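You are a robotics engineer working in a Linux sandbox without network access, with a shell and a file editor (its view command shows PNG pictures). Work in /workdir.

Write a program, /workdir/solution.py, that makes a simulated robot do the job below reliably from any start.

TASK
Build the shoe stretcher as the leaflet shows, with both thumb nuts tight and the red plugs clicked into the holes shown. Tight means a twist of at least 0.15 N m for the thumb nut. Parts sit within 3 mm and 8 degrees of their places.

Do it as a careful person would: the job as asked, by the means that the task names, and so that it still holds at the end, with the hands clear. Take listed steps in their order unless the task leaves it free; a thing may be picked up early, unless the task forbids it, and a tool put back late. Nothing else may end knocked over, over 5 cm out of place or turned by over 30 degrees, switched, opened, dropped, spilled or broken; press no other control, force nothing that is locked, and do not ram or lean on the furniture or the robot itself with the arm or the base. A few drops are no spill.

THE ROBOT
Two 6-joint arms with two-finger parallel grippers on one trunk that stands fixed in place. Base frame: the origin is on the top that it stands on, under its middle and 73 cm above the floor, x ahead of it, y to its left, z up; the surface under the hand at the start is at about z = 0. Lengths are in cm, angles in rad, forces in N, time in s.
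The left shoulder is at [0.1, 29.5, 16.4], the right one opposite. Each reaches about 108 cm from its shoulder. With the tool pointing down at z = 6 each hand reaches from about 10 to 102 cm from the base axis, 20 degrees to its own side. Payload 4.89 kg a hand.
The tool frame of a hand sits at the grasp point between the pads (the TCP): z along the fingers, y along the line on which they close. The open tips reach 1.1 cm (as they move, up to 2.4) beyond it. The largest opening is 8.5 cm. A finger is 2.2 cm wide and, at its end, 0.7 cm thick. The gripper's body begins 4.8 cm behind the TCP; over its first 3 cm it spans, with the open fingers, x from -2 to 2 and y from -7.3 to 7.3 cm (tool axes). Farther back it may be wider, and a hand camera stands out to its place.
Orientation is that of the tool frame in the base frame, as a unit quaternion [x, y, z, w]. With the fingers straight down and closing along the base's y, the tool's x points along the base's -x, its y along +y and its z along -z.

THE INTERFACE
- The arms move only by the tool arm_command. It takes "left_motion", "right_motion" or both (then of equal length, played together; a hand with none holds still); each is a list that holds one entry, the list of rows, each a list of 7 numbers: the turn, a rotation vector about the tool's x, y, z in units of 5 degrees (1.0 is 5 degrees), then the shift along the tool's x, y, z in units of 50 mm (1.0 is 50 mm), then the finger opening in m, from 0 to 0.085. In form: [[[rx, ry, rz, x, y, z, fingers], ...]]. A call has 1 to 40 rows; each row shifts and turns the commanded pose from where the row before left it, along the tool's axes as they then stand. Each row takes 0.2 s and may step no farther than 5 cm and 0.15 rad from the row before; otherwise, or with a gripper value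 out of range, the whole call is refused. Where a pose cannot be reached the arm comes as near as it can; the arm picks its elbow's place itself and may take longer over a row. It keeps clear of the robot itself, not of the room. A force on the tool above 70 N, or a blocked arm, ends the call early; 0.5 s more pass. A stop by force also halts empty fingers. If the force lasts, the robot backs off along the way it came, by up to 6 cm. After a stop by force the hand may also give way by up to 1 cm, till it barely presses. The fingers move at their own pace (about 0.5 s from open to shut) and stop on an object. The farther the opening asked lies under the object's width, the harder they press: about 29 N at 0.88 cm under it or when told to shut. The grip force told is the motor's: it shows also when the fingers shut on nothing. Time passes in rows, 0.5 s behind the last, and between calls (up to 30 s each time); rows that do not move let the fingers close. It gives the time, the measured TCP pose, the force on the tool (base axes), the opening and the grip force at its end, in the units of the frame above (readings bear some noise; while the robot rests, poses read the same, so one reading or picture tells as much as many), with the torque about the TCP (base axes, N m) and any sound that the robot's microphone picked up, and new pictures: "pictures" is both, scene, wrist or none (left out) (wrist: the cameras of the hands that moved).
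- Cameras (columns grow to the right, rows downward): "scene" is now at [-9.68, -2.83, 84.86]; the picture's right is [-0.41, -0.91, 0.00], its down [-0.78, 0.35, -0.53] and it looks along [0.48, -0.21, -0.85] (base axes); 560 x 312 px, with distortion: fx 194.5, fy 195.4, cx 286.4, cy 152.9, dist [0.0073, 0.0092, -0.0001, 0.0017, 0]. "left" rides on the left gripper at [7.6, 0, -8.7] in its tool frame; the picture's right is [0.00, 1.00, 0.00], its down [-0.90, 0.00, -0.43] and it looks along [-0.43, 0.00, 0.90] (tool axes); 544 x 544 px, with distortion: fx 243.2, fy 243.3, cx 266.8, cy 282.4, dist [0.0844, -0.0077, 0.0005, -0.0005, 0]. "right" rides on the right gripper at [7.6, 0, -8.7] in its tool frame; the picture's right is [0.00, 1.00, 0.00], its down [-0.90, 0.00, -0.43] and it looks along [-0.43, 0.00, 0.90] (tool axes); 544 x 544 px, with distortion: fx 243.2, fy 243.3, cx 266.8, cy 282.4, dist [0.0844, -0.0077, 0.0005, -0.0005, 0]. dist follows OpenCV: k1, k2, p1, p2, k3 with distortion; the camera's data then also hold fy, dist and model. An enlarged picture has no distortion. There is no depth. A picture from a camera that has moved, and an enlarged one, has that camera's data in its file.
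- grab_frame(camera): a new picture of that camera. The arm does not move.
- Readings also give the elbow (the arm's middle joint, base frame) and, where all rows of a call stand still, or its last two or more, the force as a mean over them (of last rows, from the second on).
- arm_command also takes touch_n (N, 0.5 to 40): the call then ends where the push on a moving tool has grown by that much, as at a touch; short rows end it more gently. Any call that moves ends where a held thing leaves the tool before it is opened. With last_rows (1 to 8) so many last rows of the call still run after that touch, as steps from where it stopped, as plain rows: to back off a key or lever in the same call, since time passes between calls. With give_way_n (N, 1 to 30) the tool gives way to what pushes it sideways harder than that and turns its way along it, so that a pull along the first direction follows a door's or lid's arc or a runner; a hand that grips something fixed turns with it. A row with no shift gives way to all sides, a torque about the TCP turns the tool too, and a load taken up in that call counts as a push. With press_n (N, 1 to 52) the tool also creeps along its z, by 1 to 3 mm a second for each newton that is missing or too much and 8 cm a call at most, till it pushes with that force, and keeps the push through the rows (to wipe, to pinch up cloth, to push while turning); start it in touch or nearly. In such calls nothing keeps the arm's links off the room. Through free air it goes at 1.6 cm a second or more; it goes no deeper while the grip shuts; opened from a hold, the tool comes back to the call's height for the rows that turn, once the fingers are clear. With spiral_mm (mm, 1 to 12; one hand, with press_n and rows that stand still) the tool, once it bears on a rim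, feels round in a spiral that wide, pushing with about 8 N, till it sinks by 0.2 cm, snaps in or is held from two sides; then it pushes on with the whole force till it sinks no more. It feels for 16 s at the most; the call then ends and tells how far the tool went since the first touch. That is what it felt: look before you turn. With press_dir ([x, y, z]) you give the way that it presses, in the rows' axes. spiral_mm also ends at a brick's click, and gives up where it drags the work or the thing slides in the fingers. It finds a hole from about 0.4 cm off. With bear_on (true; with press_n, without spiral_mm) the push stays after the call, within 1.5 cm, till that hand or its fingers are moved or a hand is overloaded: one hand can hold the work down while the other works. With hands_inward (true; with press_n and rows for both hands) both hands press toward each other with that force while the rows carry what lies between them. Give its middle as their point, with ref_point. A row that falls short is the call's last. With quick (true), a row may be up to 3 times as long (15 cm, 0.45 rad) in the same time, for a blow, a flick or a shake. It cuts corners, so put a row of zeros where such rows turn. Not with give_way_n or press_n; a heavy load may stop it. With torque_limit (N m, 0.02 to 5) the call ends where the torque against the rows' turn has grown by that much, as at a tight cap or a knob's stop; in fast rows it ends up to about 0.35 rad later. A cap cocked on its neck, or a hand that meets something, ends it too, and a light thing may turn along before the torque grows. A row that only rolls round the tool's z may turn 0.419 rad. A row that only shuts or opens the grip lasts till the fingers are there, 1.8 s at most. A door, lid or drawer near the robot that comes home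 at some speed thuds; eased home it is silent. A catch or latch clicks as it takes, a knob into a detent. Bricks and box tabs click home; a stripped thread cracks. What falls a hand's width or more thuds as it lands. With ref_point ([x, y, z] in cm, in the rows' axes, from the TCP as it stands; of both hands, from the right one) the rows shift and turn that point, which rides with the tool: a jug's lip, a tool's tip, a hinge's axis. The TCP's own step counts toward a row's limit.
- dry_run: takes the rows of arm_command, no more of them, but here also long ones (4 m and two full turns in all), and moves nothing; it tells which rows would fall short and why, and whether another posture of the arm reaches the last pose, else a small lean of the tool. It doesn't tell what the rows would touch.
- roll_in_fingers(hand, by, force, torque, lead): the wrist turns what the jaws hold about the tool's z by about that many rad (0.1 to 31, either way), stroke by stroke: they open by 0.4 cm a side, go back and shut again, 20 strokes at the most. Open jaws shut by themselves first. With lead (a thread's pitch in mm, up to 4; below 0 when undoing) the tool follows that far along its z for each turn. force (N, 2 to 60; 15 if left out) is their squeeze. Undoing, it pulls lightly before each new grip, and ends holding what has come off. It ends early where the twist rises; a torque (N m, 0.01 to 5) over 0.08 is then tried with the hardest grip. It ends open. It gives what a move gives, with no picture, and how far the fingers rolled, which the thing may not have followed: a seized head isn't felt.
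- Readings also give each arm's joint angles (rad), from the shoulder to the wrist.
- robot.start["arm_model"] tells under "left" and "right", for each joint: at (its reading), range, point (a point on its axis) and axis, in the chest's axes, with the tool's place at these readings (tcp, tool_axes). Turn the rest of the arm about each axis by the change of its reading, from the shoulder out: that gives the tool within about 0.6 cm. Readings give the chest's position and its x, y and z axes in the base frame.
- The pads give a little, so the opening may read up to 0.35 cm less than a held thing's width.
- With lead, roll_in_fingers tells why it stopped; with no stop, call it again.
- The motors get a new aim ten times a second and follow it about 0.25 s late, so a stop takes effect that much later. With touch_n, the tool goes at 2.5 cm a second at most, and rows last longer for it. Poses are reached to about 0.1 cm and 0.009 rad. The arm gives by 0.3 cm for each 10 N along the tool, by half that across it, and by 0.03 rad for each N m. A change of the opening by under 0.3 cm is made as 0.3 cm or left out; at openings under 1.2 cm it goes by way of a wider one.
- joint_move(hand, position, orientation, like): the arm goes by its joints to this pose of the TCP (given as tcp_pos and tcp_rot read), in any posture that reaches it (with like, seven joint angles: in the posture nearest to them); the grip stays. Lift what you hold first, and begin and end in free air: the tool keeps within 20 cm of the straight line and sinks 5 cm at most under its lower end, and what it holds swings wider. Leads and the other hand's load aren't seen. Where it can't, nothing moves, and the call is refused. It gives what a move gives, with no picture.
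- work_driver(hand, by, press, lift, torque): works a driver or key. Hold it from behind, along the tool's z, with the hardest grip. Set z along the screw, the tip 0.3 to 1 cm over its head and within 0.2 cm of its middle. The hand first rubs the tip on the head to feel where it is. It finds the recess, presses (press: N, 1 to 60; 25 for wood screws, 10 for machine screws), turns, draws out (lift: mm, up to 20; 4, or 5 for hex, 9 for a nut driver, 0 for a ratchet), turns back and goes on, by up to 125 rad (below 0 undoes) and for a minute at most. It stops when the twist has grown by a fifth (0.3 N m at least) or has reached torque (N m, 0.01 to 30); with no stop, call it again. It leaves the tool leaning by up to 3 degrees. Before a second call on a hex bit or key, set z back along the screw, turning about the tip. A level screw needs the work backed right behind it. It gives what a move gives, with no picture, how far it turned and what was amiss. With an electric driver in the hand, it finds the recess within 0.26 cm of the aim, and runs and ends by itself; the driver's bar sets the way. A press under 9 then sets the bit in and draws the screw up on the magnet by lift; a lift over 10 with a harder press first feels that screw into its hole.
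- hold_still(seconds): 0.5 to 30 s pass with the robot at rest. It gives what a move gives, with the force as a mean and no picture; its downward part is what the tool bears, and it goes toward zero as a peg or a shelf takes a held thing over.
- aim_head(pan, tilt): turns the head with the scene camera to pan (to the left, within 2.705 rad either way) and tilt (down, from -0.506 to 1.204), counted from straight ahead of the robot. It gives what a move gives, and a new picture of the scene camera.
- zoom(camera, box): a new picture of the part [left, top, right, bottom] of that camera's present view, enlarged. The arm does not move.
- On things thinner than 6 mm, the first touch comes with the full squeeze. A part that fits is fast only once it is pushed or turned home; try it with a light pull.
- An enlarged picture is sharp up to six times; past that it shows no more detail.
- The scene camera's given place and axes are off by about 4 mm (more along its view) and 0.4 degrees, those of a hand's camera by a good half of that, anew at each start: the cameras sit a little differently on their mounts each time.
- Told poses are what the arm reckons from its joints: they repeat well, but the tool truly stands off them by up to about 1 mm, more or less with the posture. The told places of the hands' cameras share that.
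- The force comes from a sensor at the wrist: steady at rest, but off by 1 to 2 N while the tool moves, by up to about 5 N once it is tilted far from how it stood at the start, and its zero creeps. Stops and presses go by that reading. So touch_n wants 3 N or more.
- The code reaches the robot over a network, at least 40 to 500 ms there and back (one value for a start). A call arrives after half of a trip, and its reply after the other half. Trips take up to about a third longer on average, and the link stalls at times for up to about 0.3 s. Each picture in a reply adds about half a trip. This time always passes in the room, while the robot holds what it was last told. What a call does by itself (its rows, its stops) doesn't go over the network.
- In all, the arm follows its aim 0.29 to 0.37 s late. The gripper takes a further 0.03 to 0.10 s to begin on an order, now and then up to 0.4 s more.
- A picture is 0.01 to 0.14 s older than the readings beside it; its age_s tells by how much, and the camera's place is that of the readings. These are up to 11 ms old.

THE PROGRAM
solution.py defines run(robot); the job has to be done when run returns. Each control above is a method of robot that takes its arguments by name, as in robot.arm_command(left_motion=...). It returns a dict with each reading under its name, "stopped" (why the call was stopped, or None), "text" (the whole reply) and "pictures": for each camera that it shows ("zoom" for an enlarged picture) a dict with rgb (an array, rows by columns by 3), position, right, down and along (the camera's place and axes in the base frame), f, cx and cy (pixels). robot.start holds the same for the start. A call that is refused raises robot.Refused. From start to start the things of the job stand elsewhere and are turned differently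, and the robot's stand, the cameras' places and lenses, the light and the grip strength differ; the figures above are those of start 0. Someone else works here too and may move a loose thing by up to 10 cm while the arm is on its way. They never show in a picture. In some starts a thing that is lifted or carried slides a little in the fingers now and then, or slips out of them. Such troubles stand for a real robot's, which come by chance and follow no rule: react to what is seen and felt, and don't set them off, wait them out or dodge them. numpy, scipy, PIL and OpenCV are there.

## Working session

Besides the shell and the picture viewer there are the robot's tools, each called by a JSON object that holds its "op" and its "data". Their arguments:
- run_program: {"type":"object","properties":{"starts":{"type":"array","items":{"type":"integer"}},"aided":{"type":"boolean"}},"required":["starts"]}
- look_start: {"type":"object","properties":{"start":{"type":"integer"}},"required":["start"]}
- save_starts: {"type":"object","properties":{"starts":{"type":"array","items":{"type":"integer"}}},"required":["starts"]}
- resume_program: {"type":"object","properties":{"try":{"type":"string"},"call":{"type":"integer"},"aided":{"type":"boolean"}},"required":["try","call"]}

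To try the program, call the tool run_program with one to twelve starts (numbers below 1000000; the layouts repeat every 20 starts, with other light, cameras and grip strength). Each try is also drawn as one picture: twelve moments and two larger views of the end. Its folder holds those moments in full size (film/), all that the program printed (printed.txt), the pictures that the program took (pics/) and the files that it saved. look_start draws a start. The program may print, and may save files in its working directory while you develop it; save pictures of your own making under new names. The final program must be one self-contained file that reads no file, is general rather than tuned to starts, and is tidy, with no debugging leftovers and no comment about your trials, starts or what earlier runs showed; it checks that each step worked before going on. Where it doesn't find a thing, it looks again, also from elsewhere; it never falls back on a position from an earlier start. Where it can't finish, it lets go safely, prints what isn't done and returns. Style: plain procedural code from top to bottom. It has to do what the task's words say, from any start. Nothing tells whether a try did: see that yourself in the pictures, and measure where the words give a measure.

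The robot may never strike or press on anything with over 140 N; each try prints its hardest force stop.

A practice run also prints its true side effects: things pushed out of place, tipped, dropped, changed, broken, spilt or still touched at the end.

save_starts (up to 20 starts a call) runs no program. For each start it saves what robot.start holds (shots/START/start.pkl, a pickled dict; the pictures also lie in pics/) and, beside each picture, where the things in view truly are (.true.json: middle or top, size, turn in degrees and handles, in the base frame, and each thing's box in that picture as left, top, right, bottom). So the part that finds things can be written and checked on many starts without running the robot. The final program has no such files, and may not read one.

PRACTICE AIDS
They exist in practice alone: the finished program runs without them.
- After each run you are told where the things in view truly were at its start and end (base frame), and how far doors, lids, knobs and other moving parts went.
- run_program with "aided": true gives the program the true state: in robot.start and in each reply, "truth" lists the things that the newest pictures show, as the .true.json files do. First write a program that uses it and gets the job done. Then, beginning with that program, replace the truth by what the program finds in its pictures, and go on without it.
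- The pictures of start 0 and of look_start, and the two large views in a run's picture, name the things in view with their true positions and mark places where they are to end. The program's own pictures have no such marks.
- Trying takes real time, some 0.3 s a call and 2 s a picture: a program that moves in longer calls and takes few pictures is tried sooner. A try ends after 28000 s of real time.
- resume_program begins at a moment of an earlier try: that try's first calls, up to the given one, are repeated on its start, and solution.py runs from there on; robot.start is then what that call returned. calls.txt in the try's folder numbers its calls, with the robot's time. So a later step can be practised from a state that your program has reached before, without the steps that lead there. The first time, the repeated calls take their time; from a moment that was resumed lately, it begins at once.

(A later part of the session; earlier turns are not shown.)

```bash
cd /workdir && cat src/50_search.py src/60_parts.py
```

```text
# ---------------------------------------------------------------- searching pictures

CELL = 0.3


def grid(centre, cells):
    """Points on the table, so many cells to each side of a centre."""
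    xs, ys = (middle + CELL * np.arange(-count, count + 1) for middle, count in zip(centre, cells))
    return np.dstack(np.meshgrid(xs, ys, [0], indexing="ij"))


def laid_out(view, image, ground):
    """What a picture shows at the points of a grid."""
    return cv2.remap(image, project(view, ground).astype(np.float32), None, cv2.INTER_LINEAR, borderValue=0)


def expected_shades(view, known):
    """For each pixel, the shade of the known thing (model, pose) or gripper that shows there, else -1."""
    image, eye = np.full(view.light.shape, -1, np.int16), camera(view)
    solids = [(apply(pose, points), shade) for model, pose in [(view.gripper, view.tool), *known]
              for points, shade, _ in model.solids]
    for points, shade in sorted(solids, key=lambda solid: solid[0][:, 2].max()):
        points = cut(points, eye[:3, 2], eye[:3, 3] @ eye[:3, 2] + 1)
        if len(points):
            outline = cv2.convexHull(project(view, points).round().astype(np.int32))
            cv2.polylines(cv2.fillConvexPoly(image, outline, shade), [outline], True, shade, 3)
    return image


def largest_patch(views, shade, ground):
    """Those points of a grid that make up the largest patch of one shade."""
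    seen = np.max([laid_out(view, view.shades[shade] * (expected_shades(view, []) < 0), ground) for view in views], 0)
    mask = cv2.morphologyEx(np.uint8(seen > 0.6), cv2.MORPH_OPEN, np.ones((5, 5)))
    count, labels, sizes, _ = cv2.connectedComponentsWithStats(cv2.morphologyEx(mask, cv2.MORPH_CLOSE, np.ones((15, 15))))
    if count < 2 or sizes[1:, 4].max() * CELL ** 2 < 60:
        raise Trouble("the board or the leaflet is not in sight")
    return ground[(labels == 1 + sizes[1:, 4].argmax()) & (mask > 0)]


def find_board(views):
    """The board's pose (x away from the robot) and half its depth and width."""
    points = largest_patch(views, BLUE, grid([34, 0], [113, 220]) + UP * BOARD_TOP)
    centre, _, angle = cv2.minAreaRect(points[:, :2].astype(np.float32))
    pose = flat([*centre, 0], wrap(4 * np.radians(angle)) / 4)
    return pose, np.abs(apply(inv(pose), points)[:, :2]).max(0)


def find_leaflet(views):
    """The middle of the foot of the leaflet, which stands behind the board and faces the robot."""
    points = largest_patch(views, GREY, grid(apply(job.board, [job.board_size[0] + 5, 0, 0]), [15, 140]))
    front = np.percentile(points[:, 0], 4)
    foot = points[points[:, 0] < front + 2]
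    return frame([front, (foot[:, 1].min() + foot[:, 1].max()) / 2, 0])


def clues(view, known):
    """Maps of the shades and, last, of small dark spots, without what wide surfaces or the known things explain."""
    maps, expected = view.shades.copy(), expected_shades(view, known)
    span = int(1.3 * view.f / camera(view)[2, 3]) | 1
    for shade, size, share in [(WOOD, 7, 0.55), (GREY, 4, 0.9)]:
        expanse = cv2.morphologyEx(cv2.blur(maps[shade], (5, 5)), cv2.MORPH_OPEN, np.ones((size * span, size * span)))
        maps[shade] *= 1 - share * expanse
    for shade, image in enumerate(maps):
        image[expected == shade] *= 0.15
    spots = np.min([cv2.morphologyEx(view.light, cv2.MORPH_BLACKHAT, np.uint8(line)) for line in
                    (np.ones((1, span)), np.ones((span, 1)), np.eye(span), np.eye(span)[::-1])], axis=0)
    spots = cv2.dilate(np.clip(spots / 0.4, 0, 1), np.ones((3, 3)))
    return np.concatenate([maps, [spots]]) * (expected != ANY)


def guesses(views, known, model, groups, centre, cells, count):
    """Where around a centre a model covers most of its shades, and its holes dark spots: (cover, pose).

    Each group lists poses to be shifted over the table, and gives count guesses at most.
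    """
    maps, rim = [clues(view, known) for view in views], int(model.radius / CELL) + 2
    ground, wider = grid(centre, cells), grid(centre, np.add(cells, rim))
    chosen, (rows, columns, _) = np.random.default_rng(0).permutation(len(model.skin))[:70], ground.shape

    @cache
    def layer(shade, height):
        return sum(laid_out(view, clue[shade], wider + UP * height) for view, clue in zip(views, maps)) / len(views)

    def peaks(pose):
        holes = [hole for hole, _, side in model.holes if side * pose[2, 2] > 0.6]
        points, middle = apply(pose, np.vstack([model.skin[chosen], *holes])), apply(pose, model.middle) * [1, 1, 0]
        weights = np.array([2 / len(chosen)] * len(chosen) + [1 / len(holes) for _ in holes])
        steps = ((points - middle) / CELL).round().astype(int) + rim
        cover = np.zeros((rows, columns), np.float32)
        for shade, height, weight, (row, column, _) in zip([*model.shade[chosen], *[-1] * len(holes)],
                                                           (points[:, 2] * 2).round() / 2, weights / weights.sum(), steps):
            cv2.scaleAdd(layer(shade, height)[row:row + rows, column:column + columns], weight, cover, cover)
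        top = (cover == cv2.dilate(cover, np.ones((7, 7)))) & (cover > 0.4)
        values, spots = cover[top], ground[top]
        return [(values[k], shifted(pose, spots[k] - middle)) for k in np.argsort(-values)[:count]]

    found = []
    for group in groups:
        kept = []
        for cover, pose in best_first(guess for pose in group for guess in peaks(pose)):
            gaps = (gap(pose @ frame(model.middle), taken @ frame(model.middle)) for _, taken in kept)
            if len(kept) < count and all(distance > 1.5 or angle > 0.4 for distance, angle in gaps):
                kept.append((cover, pose))
        found += kept
    return found


def best_first(scored):
    return sorted(scored, key=lambda entry: -entry[0])


def shade_match(view, model, pose, blockers=()):
    """How well the picture shows a model's shades at that pose, and the share of it that is in sight."""
    points, eye = apply(pose, model.skin), apply(inv(pose), camera(view)[:3, 3])
    facing_us = np.flatnonzero((unit(eye - model.skin) * model.skin_normal).sum(1) > 0.3)
    facing_us = facing_us[~hidden(model.skin[facing_us], eye, model)]
    seen = facing_us[in_sight(view, points[facing_us], blockers)]
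    if len(seen) < 3:
        return 0.0, 0.0
    column, row = project(view, points[seen]).round().astype(int).T
    return view.shades[model.shade[seen], row, column].mean(), len(seen) / len(facing_us)


# ---------------------------------------------------------------- keeping track of the parts

def tipped(pitch, roll=0.0):
    return frame(rotation=turn([0, pitch, 0]) @ turn([roll, 0, 0]))


def tilts(pitches, rolls=(0,)):
    return [tipped(pitch, roll) for pitch, roll in product(pitches, rolls)]


def half_kind(side):
    return Record(width=3.9, contact=(4.9, side * 0.35, 1.9), depth=0.65, yaws=(0, np.pi), steepest=0.3,
                  symmetry=1, turns=48, level=BOARD_TOP,
                  rests=[*tilts([0], [0, side * np.pi / 2, -side * np.pi / 2]), tipped(0.17, np.pi)],
                  tilts=tilts(np.linspace(-0.36, 0.36, 5), np.arange(-7, 9) * np.pi / 8),
                  lead_in=0.0, entry=STUD_TOP - SEAT, home=1.1, feel=False)


# Gripping: the width between the fingers, the spot that they grip, how far the tips reach past it, the tool's yaws
#   and how far it may lean on the part.
# Searching: how many turns about its axis leave the part the same, in how many steps of a turn it is searched for,
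#   how high its lowest point lies at first, how it can rest on the board (best first), how it may lie on other parts.
# Fitting: the height of the spot that enters first, the heights over the seat at which that spot meets its
#   counterpart and at which the part may be let go, and whether it may feel round for its hole.
KINDS = {
    "spindle": Record(width=0.72, contact=(-4.5, 0, 1.56), depth=0.96, yaws=(0, np.pi), steepest=0.55,
                      symmetry=1, turns=96, level=BOARD_TOP, rests=tilts([0], [0, 1.45, -1.45]),
                      tilts=tilts([-0.1, 0, 0.1], np.arange(-5, 6) * np.pi / 8)),
    "left half": half_kind(1),
    "right half": half_kind(-1),
    "plate": Record(width=2.8, contact=(0, 0, 0.15), depth=0.5, yaws=(np.pi / 2,), steepest=0.3,
                    symmetry=2, turns=24, level=1.7, rests=tilts([0]),
                    tilts=tilts(np.arange(-3, 5) * np.pi / 8, np.arange(6) * 0.28),
                    lead_in=0.0, entry=STUD_TOP - SEAT - HUMP, home=0.7, feel=True),
    "nut": Record(width=2.3, contact=(0, 0, 0.95), depth=0.4, yaws=(0,), steepest=0.3,
                  symmetry=12, turns=18, level=BOARD_TOP, rests=tilts([0, 0.73, np.pi / 2, np.pi]),
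                  tilts=tilts(np.linspace(0, np.pi, 11)),
                  lead_in=0.0, entry=STUD_TOP - SEAT - HUMP - PLATE_THICK, home=0.78, feel=True),
    "heel": Record(width=5.2, contact=(-0.2, 0, 2.4), depth=0.8, yaws=(0, np.pi), steepest=0.55,
                   symmetry=1, turns=18, level=BOARD_TOP,
                   rests=tilts([0, np.pi / 2]) + tilts([0], [np.pi / 2, -np.pi / 2, np.pi]),
                   tilts=tilts(np.arange(-3, 4) * 0.45, np.arange(-6, 8) * np.pi / 7),
                   lead_in=2.2, entry=HEEL_PIN_TOP - SEAT, home=0.3, feel=True),
    "plug": Record(width=1.7, contact=(0, 0, 0.5), depth=0.28, yaws=(0,), steepest=0.55,
                   symmetry=12, turns=18, level=1.9, rests=tilts([0.98, np.pi / 2, 2.05, np.pi]),
                   tilts=tilts(np.linspace(0, np.pi, 11)),
                   lead_in=-PLUG_PIN, entry=PLUG_PIN, home=0.62, feel=True),
    "block": Record(symmetry=2, turns=48, level=BOARD_TOP)}
RESTING = [1, 1, 0.015, 0.015, 0.015, 0.2]
LYING = [1, 1, 0.2, 0.02, 0.02, 0.2]
ANYHOW = [1, 1, 0.6, 0.2, 0.2, 0.3]
SEATED = [0.1, 0.1, 0.4, 0.04, 0.04, 0.05]
IN_HAND = [0.15, 0.1, 0.7, 0.03, 0.06, 0.08]
HEIGHTS = range(7)
LIKELY, SURE = 0.33, 0.42
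LOOKOUTS = [(42, 27, 30, 0), (39, 16, 33, 0), (38, 40, 24, 0.6), (30, 14, 24, -0.8)]


def kind_of(name):
    return KINDS[name.rstrip(" 0123456789")]


def model_of(name):
    return job.stretcher if name == "spindle" else MODELS[name.rstrip(" 0123456789")]


def is_round(name):
    return kind_of(name).symmetry > 2


def things(*left_out):
    """Models and poses of all that is known to stand about, the leaflet first."""
    parts = [(model_of(name), pose) for name, pose in job.poses.items() if name not in left_out]
    return [(LEAFLET, job.leaflet), *parts]


def add_to_stretcher(name, seat):
    """From now on the part is seen and avoided as one with the spindle."""
    whole, part = job.stretcher, model_of(name)
    job.stretcher = shape(whole.solids + [(apply(seat, points), *looks) for points, *looks in part.solids],
                          whole.holes + [(apply(seat, centre), *size) for centre, *size in part.holes])
    job.seats[name] = seat
    del job.poses[name]


def lose(name):
    """From now on the part has to be searched for, first near where it was."""
    if name in job.poses:
        job.last_seen[name] = middle_of(name, job.poses.pop(name))


def twins(name, pose):
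    """The poses in which a part looks and fits the same."""
    count = kind_of(name).symmetry
    return [pose @ flat([0, 0, 0], 2 * np.pi * k / count) for k in range(count)]


def middle_of(name, pose):
    return apply(pose, model_of(name).middle)


def nearer_hand(point):
    return HANDS[int(point[1] < 0)]


def resting(name, pose, level=BOARD_TOP):
    """A pose lowered or raised until the part's lowest point lies at that level."""
    return above(pose, level - apply(pose, model_of(name).corners)[:, 2].min())


def level_off(name, pose):
    """Takes the small errors out of the pose of a part that stands level, and turns a tipped round part to suit."""
    centre, axis = middle_of(name, pose), pose[:3, 2]
    if abs(axis[2]) > np.cos(0.2 if is_round(name) else 0.07):
        pose = frame(centre, turn(swing(axis, UP * np.sign(axis[2])))) @ frame(-centre) @ pose
    elif is_round(name):
        pose = pose @ flat([0, 0, 0], np.arctan2(-pose[2, 1], -pose[2, 0]))
    return resting(name, pose) if gap(pose, resting(name, pose))[0] < 0.25 else pose


def room(pose, opening, *left_out):
    """How far a gripper at that pose stays from the parts about."""
    parts = [apply(inv(pose) @ place, np.vstack([model.point, model.skin])) for model, place in things(*left_out)[1:]]
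    points = np.vstack([UP * 20, *(points[norm(points, axis=1) < 18] for points in parts)])
    return min(-depth_in(planes, points).max() for planes in gripper_model(opening, True).planes)


def close_up(hand, name, pose, margin=1.0):
    return photograph(hand, around(apply(pose, model_of(name).corners), margin))


def judge(views, name, pose, spread, reach=0.9, others=()):
    """Fits a part to pictures. Gives a score from 0 to 1 for how surely they show it, and its pose."""
    model, known = model_of(name), [*things(name), *others]
    pose, quality = fit(model, pose, views, spread, known, reach)
    match, seen = np.transpose([shade_match(view, model, pose, known) for view in views])
    return quality * np.sqrt(match @ seen / max(seen.sum(), len(views) / 2)), pose


def search(views, name, attitudes, levels, spread, near=None, each=6):
    """Where pictures may show a part, near a point or anywhere about the board: (score, pose), best first.

    So many guesses are followed up for each attitude.
    """
    kind = kind_of(name)
    groups = [[resting(name, flat([0, 0, 0], 2 * np.pi * k / kind.turns) @ attitude, level) for level in levels
               for k in range(kind.turns // (kind.symmetry if abs(attitude[2, 2]) > 0.99 else 1))]
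              for attitude in attitudes]
    centre, extent = (job.board[:3, 3] + [3, 0, 0], job.board_size + [12, 15]) if near is None else (near, [3.0, 3.0])
    found = guesses(views, things(name), model_of(name), groups, centre, np.divide(extent, CELL).astype(int), each)
    found = [(0.0, cover, pose) for cover, pose in found]
    for kept in (len(found), len(found) // 12 + 2, 2):
        judged = [(cover, *judge(views, name, pose, spread)) for _, cover, pose in found[:kept]]
        found = best_first([(score * np.sqrt(cover), cover, pose) for cover, score, pose in judged] + found[kept:])
    return [(score, pose) for score, _, pose in found]


def distinct(name, found, places):
    """Those of the found poses that are not yet among the places; each is added to them."""
    for score, pose in found:
        if score > 0.08 and all(norm(middle_of(name, pose) - place) > 2.5 for place in places):
            places.append(middle_of(name, pose))
            yield pose


def spot(views, name):
    """Searches the hands' present wide pictures for a part that stands as at first, and notes where it is."""
    upright = name, [np.eye(4)], [kind_of(name).level], LYING
    found, view = max(((search([view], *upright), view) for view in views),
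                      key=lambda result: result[0][0][0] if result[0] else 0)
    for rough in islice(distinct(name, found, []), 3):
        for score, pose in search([close_up(view.hand, name, rough, 2.5)], *upright, middle_of(name, rough))[:1]:
            if score > SURE:
                job.poses[name] = resting(name, level_off(name, pose), kind_of(name).level)
                return


def lookout(hand, x, y, height, yaw):
    return pointing_down([x, SIDE[hand] * y, height], SIDE[hand] * yaw, -0.3)


def survey(names):
    """Finds the board, the leaflet and as many of the parts as both hands see from over the board."""
    views, job.poses = [], {}
    for hand in HANDS:
        move(hand, *route(tool(hand), lookout(hand, *LOOKOUTS[0])))
    for hand in HANDS:
        travel(hand, lookout(hand, *LOOKOUTS[job.retries % 2]))
        views.append(photograph(hand))
    job.board, job.board_size = find_board(views)
    job.leaflet = find_leaflet(views)
    for name in names:
        spot(views, name)


def viewpoint(hand, point, turn_by, slant, pitch=0.0):
    """A tool pose that looks at a point from near."""
    pose = facing(hand, point, 21, easy_yaw(hand, point) + turn_by, slant, pitch)
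    return at_height(pose, max(pose[2, 3], TRAVEL_HEIGHT))


def look_round(hand, name, pose, margin):
    """Brings a hand's camera to one clear view of a part after another, and gives the pictures."""
    point, sights = middle_of(name, pose), []
    park(other(hand))
    for slant, turn_by in product((0, 0.45, -0.3, 0.65), (0, 1.2, -1.2, 2.4, -2.4)):
        goal = viewpoint(hand, point, turn_by, slant)
        eye = (goal @ job.mount[hand])[:3, 3]
        sight = unit(eye - point)
        if all(sight @ earlier < 0.93 for earlier in sights) and not any(
                hidden(apply(inv(place), [point + sight]), apply(inv(place), eye), model)[0]
                for model, place in things(name)) and can_reach(hand, goal):
            travel(hand, goal)
            sights.append(sight)
            yield close_up(hand, name, pose, margin)


def best_pose(views, name, point):
    """The score and pose of a part near a point; other attitudes are tried where none of its rests fits well."""
    kind, best = kind_of(name), (0.0, None)
    for attitudes, each in [([np.eye(4), *kind.rests], 16), (kind.tilts, 500 // len(kind.tilts))]:
        for score, pose in search(views, name, attitudes, HEIGHTS, ANYHOW, point, min(each, 16)):
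            sunk = min(0, floor_gap(apply(pose, model_of(name).corners), -0.3) + 0.15)
            best = best_first([best, (score * np.exp(-(sunk / 0.35) ** 2), pose)])[0]
        if best[0] > 0.55:
            break
    return best


def make_out(name, rough):
    """Looks from three sides at a place where a part may lie in any way. Gives the best score and pose."""
    hand = nearer_hand(point := middle_of(name, rough))
    views = list(islice(chain(look_round(hand, name, rough, 2.5), look_round(other(hand), name, rough, 2.5)), 3))
    return best_pose(views, name, point) if len(views) > 1 else (0.0, None)


def take_stock(view):
    """Checks the known things against a wide picture, and searches it for those that are no longer in their places."""
    for name, pose in list(job.poses.items()):
        match, seen = shade_match(view, model_of(name), pose, things(name))
        if name == "spindle" and seen > 0.3:
            score, pose = judge([close_up(view.hand, name, pose)], name, pose, RESTING)
            if score > SURE:
                job.poses[name] = level_off(name, pose)
            else:
                spot([view], name)
        elif seen > 0.7 and match < 0.35:
            lose(name)
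            spot([view], name)


def find(name):
    """Looks for a part until it is found: from over where it was last, then from other places."""
    places, tried = [(hand, lookout(hand, *numbers)) for numbers in LOOKOUTS for hand in HANDS], []
    if (last := job.last_seen.get(name)) is not None:
        places.sort(key=lambda place: norm(place[1][:2, 3] - last[:2]))
        over = np.clip(last + [10, 0, 0], [34, -36, 22], [44, 36, 22])
        places.insert(0, (nearer_hand(last), pointing_down(over, 0, -0.3)))
    best = LIKELY, None
    for hand, place in places:
        views = []
        park(other(hand))
        for pose in (shifted(place, [0, aside, 0]) for aside in (6, -6)):
            if can_reach(hand, pose):
                travel(hand, pose)
                views.append(photograph(hand))
                take_stock(views[-1])
        found = search(views, name, [np.eye(4), *kind_of(name).rests], HEIGHTS, ANYHOW) if views else []
        for rough in islice(distinct(name, found, tried), 2):
            best = best_first([best, make_out(name, rough)])[0]
            if best[0] > SURE:
                break
        if best[0] > SURE:
            break
    if best[1] is None:
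        raise Trouble(f"the {name} is nowhere to be seen")
    job.poses[name] = level_off(name, best[1])


def pose_of(name):
    if name not in job.poses:
        find(name)
    return job.poses[name]


def inspect(hand, name):
    """Measures a part from above, searching for it anew where it has moved. Gives the picture."""
    for _ in range(3):
        view = next(look_round(hand, name, pose_of(name), 2.0), None)
        if view is None:
            raise Unreachable(f"the {hand} hand cannot look at the {name}")
        score, pose = judge([view], name, job.poses[name], RESTING)
        if score > LIKELY:
            job.poses[name] = level_off(name, pose)
            return view
        lose(name)
    raise Trouble(f"the {name} cannot be made out")


def tune_camera(hand):
    """Looks at the spindle from several sides to learn how the camera sits on the hand."""
    survey(["spindle"])
    if "spindle" not in job.poses:
        raise Trouble("the spindle is not in sight")
    pose, views = job.poses["spindle"], []
    park(other(hand))
    for angles in [(0.3, 0.1, 0), (0.9, 0.1, -0.4), (1.8, 0.2, 0), (0, 0.5, 0.35), (-0.9, 0.1, -0.4), (-1.8, 0.2, 0),
                   (-2.5, 0.2, 0), (2.5, 0.2, 0), (0, -0.2, -0.4), (1.2, 0.5, 0.3), (-1.2, 0.5, 0.3)]:
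        goal = viewpoint(hand, apply(pose, [0, 0, 3]), *angles)
        if len(views) < 6 and room(goal, job.opening[hand]) > 1 and can_reach(hand, goal):
            travel(hand, goal)
            views.append(close_up(hand, "spindle", pose, 1.4))
    for reach in (1.1, 0.2):
        fits = [fit(job.stretcher, pose, [view], [1, 1, 0.4, 0.02, 0.02, 0.05], reach=reach) for view in views]
        sightings = [(view, seen) for view, (seen, quality) in zip(views, fits) if quality > 0.5]
        if len(sightings) < 4:
            raise Trouble("the spindle was seen from too few sides")
        pose, misfit = calibrate(hand, sightings)
    if misfit > 4 + job.retries:
        job.camera_error[hand] = np.eye(4)
        raise Trouble("the views of the spindle do not agree")


def plug_marks(view):
    """The holes (side, number) that the leaflet's view from above marks red, if the picture shows that view."""
    sheet = np.dstack(np.meshgrid(np.arange(0, 16, 0.04), np.arange(-27, -3, 0.04), [0], indexing="ij"))
    pixels = project(view, apply(job.leaflet @ tipped(-np.pi / 3), sheet))
    ink = cv2.morphologyEx(sample(view.light, pixels), cv2.MORPH_BLACKHAT, np.ones((81, 81))) > 0.3
    wood, brass, red = (sample(view.shades[shade], pixels) for shade in (WOOD, BRASS, RED))
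    holes = {(side, number): (x, side * (STUD_Y + y)) for side in (1, -1) for number, (x, y) in enumerate(PLUG_HOLES)}
    count, labels = cv2.connectedComponents(np.uint8(ink | (wood + brass + red > 0.5)))
    for label in range(1, count):
        points, marked = sheet[labels == label][:, :2], (labels == label) & (red > 0.5)
        if marked.sum() < 60 or not 6 < np.ptp(points[:, 1]) < 11:
            continue
        forward = np.linalg.svd(points - points.mean(0), full_matrices=False)[2][0]
        forward *= np.sign((sheet[marked][:, :2].mean(0) - points.mean(0)) @ forward)
        axes = np.array([forward, [-forward[1], forward[0]]]).T
        low, high = (points @ axes).min(0), (points @ axes).max(0)
        _, _, sizes, centres = cv2.connectedComponentsWithStats(np.uint8(marked))
        dots = sample(np.float32(sheet[..., :2]), centres[1:][sizes[1:, 4] > 20]) @ axes
        dots = (dots - [high[0], (low[1] + high[1]) / 2]) * (TOE_X - BUTT_X) / (high[0] - low[0]) + [TOE_X, 0]
        marks = [hole for hole, place in holes.items() if norm(dots - place, axis=1).min() < 1.0]
        if len(marks) == len(dots) == 3:
            return sorted(marks, key=lambda hole: hole[1])
    return []


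def read_leaflet():
    """Reads from the leaflet which holes take the three plugs."""
    target = apply(job.leaflet, DRAWING + [0, (0, -3, 3)[job.retries % 3], 0])
    for hand, distance, slant in [("right", 26, 0.96), ("right", 30, 0.8), ("left", 28, 0.9)]:
        park(other(hand))
        pose = facing(hand, target, distance, 0, slant, 0.7)
        if can_reach(hand, pose):
            travel(hand, pose)
            for margin in (8, 12):
                if marks := plug_marks(photograph(hand, around(target, margin))):
                    return marks
    raise Trouble("the leaflet cannot be read")
```

```bash
cd /workdir && cat src/70_handling.py
```

```text
# ---------------------------------------------------------------- taking and setting down

STEEPEST = 1.15


def grip_on(name, yaw, pitch=0.0):
    """A tool pose on a part, and how far the fingertips reach past the spot that they grip."""
    kind = kind_of(name)
    depth = kind.depth + 0.35 * abs(np.sin(pitch))
    return pointing_down(kind.contact, yaw, pitch) @ frame(UP * (depth - tip_reach(kind.width))), depth


def lean_of(pose):
    return norm(swing(UP, -pose[:3, 2]))


def strain(hand, pose):
    """How awkward a tool pose is for an arm."""
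    return (lean_and_yaw(hand, pose)[1] / np.pi) ** 2 + lean_of(pose) ** 2


def tightness(space):
    """The cost of leaving only that much space around the gripper."""
    return 3 * max(0, 0.7 - space)


def usual_holds(name, pose):
    """The ways to hold a part by its usual sides: its pose as then counted, the tool's pose on it and so on."""
    kind = kind_of(name)
    for twin, yaw, pitch in product(twins(name, pose), kind.yaws, np.arange(-9, 10) * 0.26):
        grip, depth = grip_on(name, yaw, pitch)
        yield Record(pose=twin, grip=grip, contact=kind.contact, width=kind.width, depth=depth, pitch=pitch,
                     cost=0.6 * kind.yaws.index(yaw) + 4 * abs((twin @ grip)[2, 1]))


def fitting_holds(name, pose):
    """Those of the usual holds in which a part can be fitted."""
    return (hold for hold in usual_holds(name, pose) if abs(hold.pitch) <= kind_of(name).steepest)


def odd_holds(name, pose):
    """The ways to hold a part from above by any two sides that face away from each other."""
    model, middle = model_of(name), apply(pose, model_of(name).skin.mean(0))
    points = np.vstack([model.skin, model.point, model.point])
    normals = np.vstack([model.skin_normal, model.n1, model.n2])
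    for yaw, pitch, ahead in product(np.arange(24) * np.pi / 12, (0, 0.4, -0.4, 0.8, -0.8), (0, 0.7, -0.7)):
        axes = inv(pose) @ pointing_down(middle, yaw, pitch) @ frame([ahead, 0, 0])
        x, y, z = apply(inv(axes), points).T
        between, outward = np.abs(x) < 1, normals @ axes[:3, 1]
        low, high = y[between].min().round(1), y[between].max().round(1)
        sides = [z[between & (abs(y - end) < 0.2) & (sign * outward > 0.94)] for end, sign in [(low, -1), (high, 1)]]
        if high - low < 6.5 and all(map(len, sides)):
            top, bottom = max(map(min, sides)), min(map(max, sides))
            spot = axes @ frame([0, (low + high) / 2, min(top + 0.3, (top + bottom) / 2)])
            off_centre = norm(((pose @ spot)[:3, 3] - middle)[:2])
            if bottom > top - 0.2 and off_centre < 2:
                yield Record(pose=pose, grip=spot @ frame(UP * (0.7 - tip_reach(high - low))), contact=spot[:3, 3],
                             width=high - low, depth=0.7, cost=off_centre + 20 * (1 - outward[between].max()))


def with_room(name, hold):
    """Raises a hold and narrows its opening until the gripper has room; tells whether that can be done."""
    lowest = hold.pose @ hold.grip
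    outline = np.vstack([gripper_model(hold.width + spare, True).corners for spare in (0, 1.8)])
    floor = min(0.05, floor_gap(apply(lowest, outline)))
    for rise in np.array([0.05, 0.2, 0.35, 0.47]) - floor:
        if rise > 1 or hold.depth + rise * lowest[2, 2] < 0.06:
            break
        spaces = [(room(above(lowest, rise), hold.width + spare, name), spare) for spare in (1.8, 1.1, 0.5)]
        if costs := [(1.8 - spare + tightness(space), spare) for space, spare in spaces if space > 0.02]:
            cost, spare = min(costs)
            hold.grip, hold.opening = inv(hold.pose) @ above(lowest, rise), hold.width + spare
            hold.cost += cost + 2 * (rise + floor)
            return True
    return False


def choose_hold(hand, name, pose, goals, holds):
    """The best of the holds on a part that also brings it to one of the goals, or None."""
    plans = []
    for hold in holds(name, pose):
        if lean_of(hold.pose @ hold.grip) < STEEPEST and with_room(name, hold):
            taking = hold.pose @ hold.grip
            ends = [goal for goal in goals
                    if lean_of(goal @ hold.grip) < STEEPEST and keeps_clear(hand, goal @ hold.grip, hold.width + 0.6)]
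            if ends := sorted(ends, key=lambda goal: strain(hand, goal @ hold.grip))[:3]:
                hold.cost += strain(hand, taking) + 2 * lean_of(taking) ** 2 + 4 * lean_of(ends[0] @ hold.grip)
                hold.cost += sum(np.less(gap(taking, earlier), (1.5, 0.2)).all() for earlier in job.tried)
                plans.append((hold, ends))
    for hold, ends in sorted(plans, key=lambda plan: plan[0].cost)[:40]:
        if can_reach(hand, hold.pose @ hold.grip):
            for hold.goal in ends:
                if can_reach(hand, hold.pose @ hold.grip, above(hold.goal @ hold.grip, 0.8)):
                    return hold
    return None


def check_loads():
    """Checks that the held parts are still between the fingers; if not, notes where they fell."""
    for hand, load in job.load.items():
        slipped = f"({hand} hand): the held thing left" in (job.reading["stopped"] or "")
        if load and (slipped or width(hand) < load.width - 0.5):
            job.last_seen[load.name], job.load[hand] = middle_of(load.name, held(hand)), None
            raise Trouble(f"the {load.name} is not in the fingers")


def held(hand):
    """The pose of the part that a hand holds."""
    return tool(hand) @ job.load[hand].pose


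def look_in_hand(hand):
    """Measures how the held part sits in the fingers; it may have slid down or pivoted there."""
    load = job.load[hand]
    view = close_up(hand, load.name, held(hand), 0.8)
    pivot, best = flat(apply(view.tool, UP * 1.8), np.arctan2(-view.tool[0, 1], view.tool[1, 1])), (None, 0.0)
    for pitch in (0, 0.08, -0.08, 0.16, -0.16, 0.25, -0.25, 0.35, -0.35):
        start = pivot @ tipped(pitch) @ inv(pivot) @ held(hand)
        best = max(best, fit(model_of(load.name), start, [view], IN_HAND, pivot=pivot), key=lambda result: result[1])
        if best[1] > 0.65:
            break
    if best[1] < 0.35:
        raise Trouble(f"the {load.name} sits badly in the fingers")
    load.pose = inv(view.tool) @ best[0]


def take(hand, name, goals, holds):
    """Grips a part so that it can be brought to one of the goals, and lifts it. Gives that goal."""
    model, first = model_of(name), inspect(hand, name)
    hold = choose_hold(hand, name, job.poses[name], goals, holds)
    if not hold:
        raise Unreachable(f"the {hand} hand has no hold on the {name}")
    job.tried.append(taking := hold.pose @ hold.grip)
    job.opening[hand], fingers = hold.opening, gripper_model(hold.width).corners
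    over = min(apply(hold.pose, model.corners)[:, 2].max() - apply(taking, fingers)[:, 2].min() + 0.7, 3.5)
    lower(hand, above(taking, over))
    second, pose = close_up(hand, name, hold.pose, 1.5), hold.pose
    if shade_match(second, model, pose, things(name))[1] > 0.25:
        score, pose = judge([first, second], name, pose, ANYHOW)
        if min(score, judge([second], name, pose, LYING, 0.15)[0]) < LIKELY:
            raise Trouble(f"the {name} has moved")
    pose = min(twins(name, level_off(name, pose)), key=lambda twin: gap(twin, hold.pose)[1])
    taking = above(pose @ hold.grip, max(0, 0.03 - floor_gap(apply(pose @ hold.grip, fingers))))
    settle(hand, above(taking, over))
    if slide(hand, UP * (taking[2, 3] - tool(hand)[2, 3]), 0.5, touch_n=6) and gap(tool(hand), taking)[0] > 0.3:
        raise Trouble(f"the fingers met something at the {name}")
    in_hand = inv(tool(hand)) @ pose
    in_hand[1, 3] -= apply(in_hand, hold.contact)[1]
    job.load[hand] = Record(name=name, pose=in_hand, width=hold.width, origin=job.poses.pop(name))
    set_fingers(hand, hold.width - 1.2)
    slide(hand, UP * 1.5, 0.4)
    lift(hand)
    look_in_hand(hand)
    return hold.goal


def carry(hand, pose):
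    """Brings the held part to a pose in free air."""
    travel(hand, pose @ inv(job.load[hand].pose))


def let_go(hand, spare):
    """Opens the fingers and lifts the hand; a finger that lies under the part is drawn out first."""
    job.poses[job.load[hand].name], job.load[hand] = held(hand), None
    set_fingers(hand, width(hand) + spare)
    if abs(tool(hand)[2, 1]) > 0.3:
        slide(hand, -3 * tool(hand)[:3, 2], 0.5)
    lift(hand)


def set_down(hand, pose):
    """Lowers the held part until it rests, and lets go."""
    goal = pose @ inv(job.load[hand].pose)
    travel(hand, at_height(goal, TRAVEL_HEIGHT))
    sink(hand, TRAVEL_HEIGHT - goal[2, 3] + 0.4)
    let_go(hand, 1.2)


def free_places(name, attitude):
    """Poses in which a part could rest on the board in that attitude, the roomiest first."""
    model = model_of(name)
    others = np.vstack([apply(pose, thing.skin) for thing, pose in things(name)[1:]])[:, :2]
    spots = [apply(job.board, [x, y, 0]) for x in (-7, -2, 3) for y in range(-26, 27, 4)]
    spots.sort(key=lambda spot: 0.1 * norm(spot - [32, 0, 0]) - min(norm(others - spot[:2], axis=1).min(), 12))
    for spot, yaw in product(spots[:6], np.arange(8) * np.pi / 4):
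        pose = resting(name, flat(spot, yaw) @ attitude @ frame(-model.middle))
        if norm(apply(pose, model.corners)[:, None, :2] - others, axis=2).min() > 2:
            yield pose


def lay_out(hands, name, goals):
    """Moves a part that cannot be brought to a goal as it lies to a free spot, into the best rest that can be had.

    In an odd hold it may be let go short of that rest, to tip into it.
    """
    pose = job.poses[name]
    for hand in hands:
        park(hand)
    for rest in kind_of(name).rests:
        tilt = swing(pose[:3, :3] @ rest[2, :3] + 1e-4, UP)
        for (holds, short), hand in product([(usual_holds, 0), (odd_holds, 0), (odd_holds, 0.58)], hands):
            attitude = frame(rotation=turn(unit(tilt) * max(0, norm(tilt) - short)) @ pose[:3, :3])
            places = list(free_places(name, attitude))
            if choose_hold(hand, name, pose, places, holds):
                handy = (place for place in places[:24] if choose_hold(hand, name, place, goals, fitting_holds))
                set_down(hand, take(hand, name, list(islice(handy, 10)) or places, holds))
                lose(name)
                return
    raise Trouble(f"neither hand can take the {name}")


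def pick_up(name, goals):
    """Takes a part with whichever hand can bring it to one of the goals. Gives the hand."""
    for _ in range(4):
        hands = [nearer := nearer_hand(middle_of(name, pose_of(name))), other(nearer)]
        for hand in hands:
            with suppress(Unreachable):
                take(hand, name, goals, fitting_holds)
                return hand
        lay_out(hands, name, goals)
    raise Trouble(f"the {name} does not come to lie well")


def put_aside(hand):
    """Sets the held part down as it hangs in the fingers: on a free spot, or else where it came from."""
    load = job.load[hand]
    lift(hand)
    places = free_places(load.name, frame(rotation=held(hand)[:3, :3]))
    set_down(hand, next((pose for pose in places if can_reach(hand, pose @ inv(load.pose))), load.origin))


# ---------------------------------------------------------------- fitting parts to the stretcher

def locate(hand, point, others=()):
    """Measures the stretcher around a point of it. Gives the picture, or None if it does not show the stretcher."""
    view = photograph(hand, around(apply(pose_of("spindle"), point), 6.5))
    pose, quality = fit(job.stretcher, job.poses["spindle"], [view], RESTING, [*things("spindle"), *others], 0.8)
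    if quality < 0.4:
        return None
    job.poses["spindle"] = level_off("spindle", pose)
    return view


def sight_seat(hand, seat, carrier):
    """Looks past the held part at its seat. Gives the seat's pose as the part that bears it tells it."""
    load, target = job.load[hand], job.poses["spindle"] @ seat
    hover = at_height(target @ inv(load.pose), TRAVEL_HEIGHT)
    poses = [shifted(hover, (target[:3, 3] - apply(hover, [ahead, aside, 0])) * [1, 1, 0])
             for ahead in (6, 2) for aside in (5.5, -5.5)]
    for pose in islice((pose for pose in [*poses, hover] if can_reach(hand, pose)), 2):
        travel(hand, pose)
        blockers = [(model_of(load.name), held(hand))]
        if view := locate(hand, seat[:3, 3], blockers):
            spindle, base = job.poses["spindle"], job.seats.get(carrier, np.eye(4))
            blockers += [(model_of(name), spindle @ place) for name, place in job.seats.items() if name != carrier]
            seen, _ = fit(MODELS[carrier], spindle @ base, [view], [0.1, 0.1, 0.02, 0.005, 0.005, 0.015],
                          blockers + things("spindle"), 0.12)
            return level_off(carrier, seen) @ inv(base) @ seat
    raise Trouble("the stretcher is not where it was")


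def align(hand, point, target):
    """Creeps until a point of the held part is straight over the target."""
    for _ in range(8):
        error = (target - apply(held(hand), point)) * [1, 1, 0]
        if norm(error) < 0.04:
            return
        creep(hand, error * 0.6)


def press(hand, forces, **options):
    """Presses straight down with one force after the other, until a click is heard."""
    for force in forces:
        if not job.clicked:
            downward = [float(value) for value in -tool(hand)[2, :3]]
            command(hand, still_rows(hand, 5), press_n=force, press_dir=downward, **options)


def put_on(hand, seat, carrier):
    """Brings the held part over its seat (a pose on the spindle) and lowers it on, as far as it goes freely."""
    load = job.load[hand]
    kind = kind_of(load.name)

    def awkward(twin):
        pose = job.poses["spindle"] @ twin @ inv(load.pose)
        return strain(hand, pose) + tightness(room(above(pose, 0.5), kind.width + 0.8))

    for miss in [(0, 0), (0, 0), (0.15, 0), (-0.15, 0), (0, 0.15), (0, -0.15)]:
        chosen = next((twin for twin in sorted(twins(load.name, seat), key=awkward)
                       if can_reach(hand, above(job.poses["spindle"] @ twin @ inv(load.pose), 0.8))), None)
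        if chosen is None:
            raise Trouble(f"the {hand} hand cannot reach the seat of the {load.name}")
        target = sight_seat(hand, chosen, carrier)
        carry(hand, above(target, kind.entry + 1.5))
        look_in_hand(hand)
        hover = above(target, kind.entry + 0.3 + 0.9 * np.sin(lean_of(tool(hand))))
        for _ in range(3):
            settle(hand, hover @ inv(load.pose))
            look_in_hand(hand)
            if gap(held(hand), hover)[1] < (0.06 if is_round(load.name) else 0.014):
                break
        align(hand, UP * kind.lead_in, target[:3, 3] + [*miss, 0])
        sink(hand, held(hand)[2, 3] - target[2, 3] + 0.2)
        if kind.feel and held(hand)[2, 3] - target[2, 3] > kind.home:
            press(hand, [8], spiral_mm=4)
        height = held(hand)[2, 3] - target[2, 3]
        if height < kind.home:
            return
        slide(hand, UP * (kind.entry + 0.6 - height), 0.4)
    raise Trouble(f"the {load.name} does not go on")


def is_seated(name, seat, play=0.0, slack=1.0):
    """Whether a part, as last seen, sits on its seat or at most play above it."""
    pose = pose_of(name)
    pose = inv(pose_of("spindle") @ seat) @ pose
    offset = middle_of(name, pose) - model_of(name).middle
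    angle = norm(swing(UP, pose[:3, 2])) if is_round(name) else min(norm(six(twin)[3:]) for twin in twins(name, pose))
    return norm(offset - UP * np.clip(offset[2], 0, play)) < 0.28 * slack and angle < 0.1 * slack


def place(name, seat, spare, play=0.0, forces=(), carrier="spindle"):
    """Fetches a part, lowers and presses it onto its seat and lets go, unless it is there already. Gives the hand."""
    if job.retries:
        lose(name)
        pose_of(name)
        inspect(hand := nearer_hand(apply(pose_of("spindle"), seat[:3, 3])), "spindle")
        if is_seated(name, seat, play, 2 if is_round(name) else 1):
            return hand
    job.clicked = False
    hand = pick_up(name, twins(name, job.poses["spindle"] @ seat))
    put_on(hand, seat, carrier)
    if forces and lean_of(tool(hand)) < 0.2:
        press(hand, forces)
        slide(hand, UP * 0.1, 0.1)
    let_go(hand, spare)
    return hand


def check_seat(hand, name, seat, play=0.0):
    """Looks whether a part sits on its seat, or at most play above it."""
    for look_again in (True, False):
        job.poses[name] = above(job.poses["spindle"] @ seat, play / 2)
        if view := locate(hand, middle_of(name, seat)):
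            score, job.poses[name] = judge([view], name, above(job.poses["spindle"] @ seat, play / 2), SEATED, 0.6)
            if score > LIKELY and is_seated(name, seat, play):
                return
        if look_again:
            inspect(hand, "spindle")
    raise Trouble(f"the {name} does not sit in its place")


def press_on(hand, point, forces):
    """Presses on a point of the stretcher with shut fingers. Gives how far above it they stayed."""
    job.opening[hand] = 0.0
    poses = [job.poses["spindle"] @ pointing_down(point + UP * tip_reach(0), yaw) for yaw in np.arange(4) * np.pi / 2]
    pose = min(poses, key=lambda pose: strain(hand, pose) + tightness(room(above(pose, 0.8), 0.0)))
    lower(hand, above(pose, 1.5))
    sink(hand, 2)
    press(hand, forces)
    height = tool(hand)[2, 3] - pose[2, 3]
    slide(hand, UP, 0.3)
    job.opening[hand] = 6.0
    lift(hand)
    return height
```

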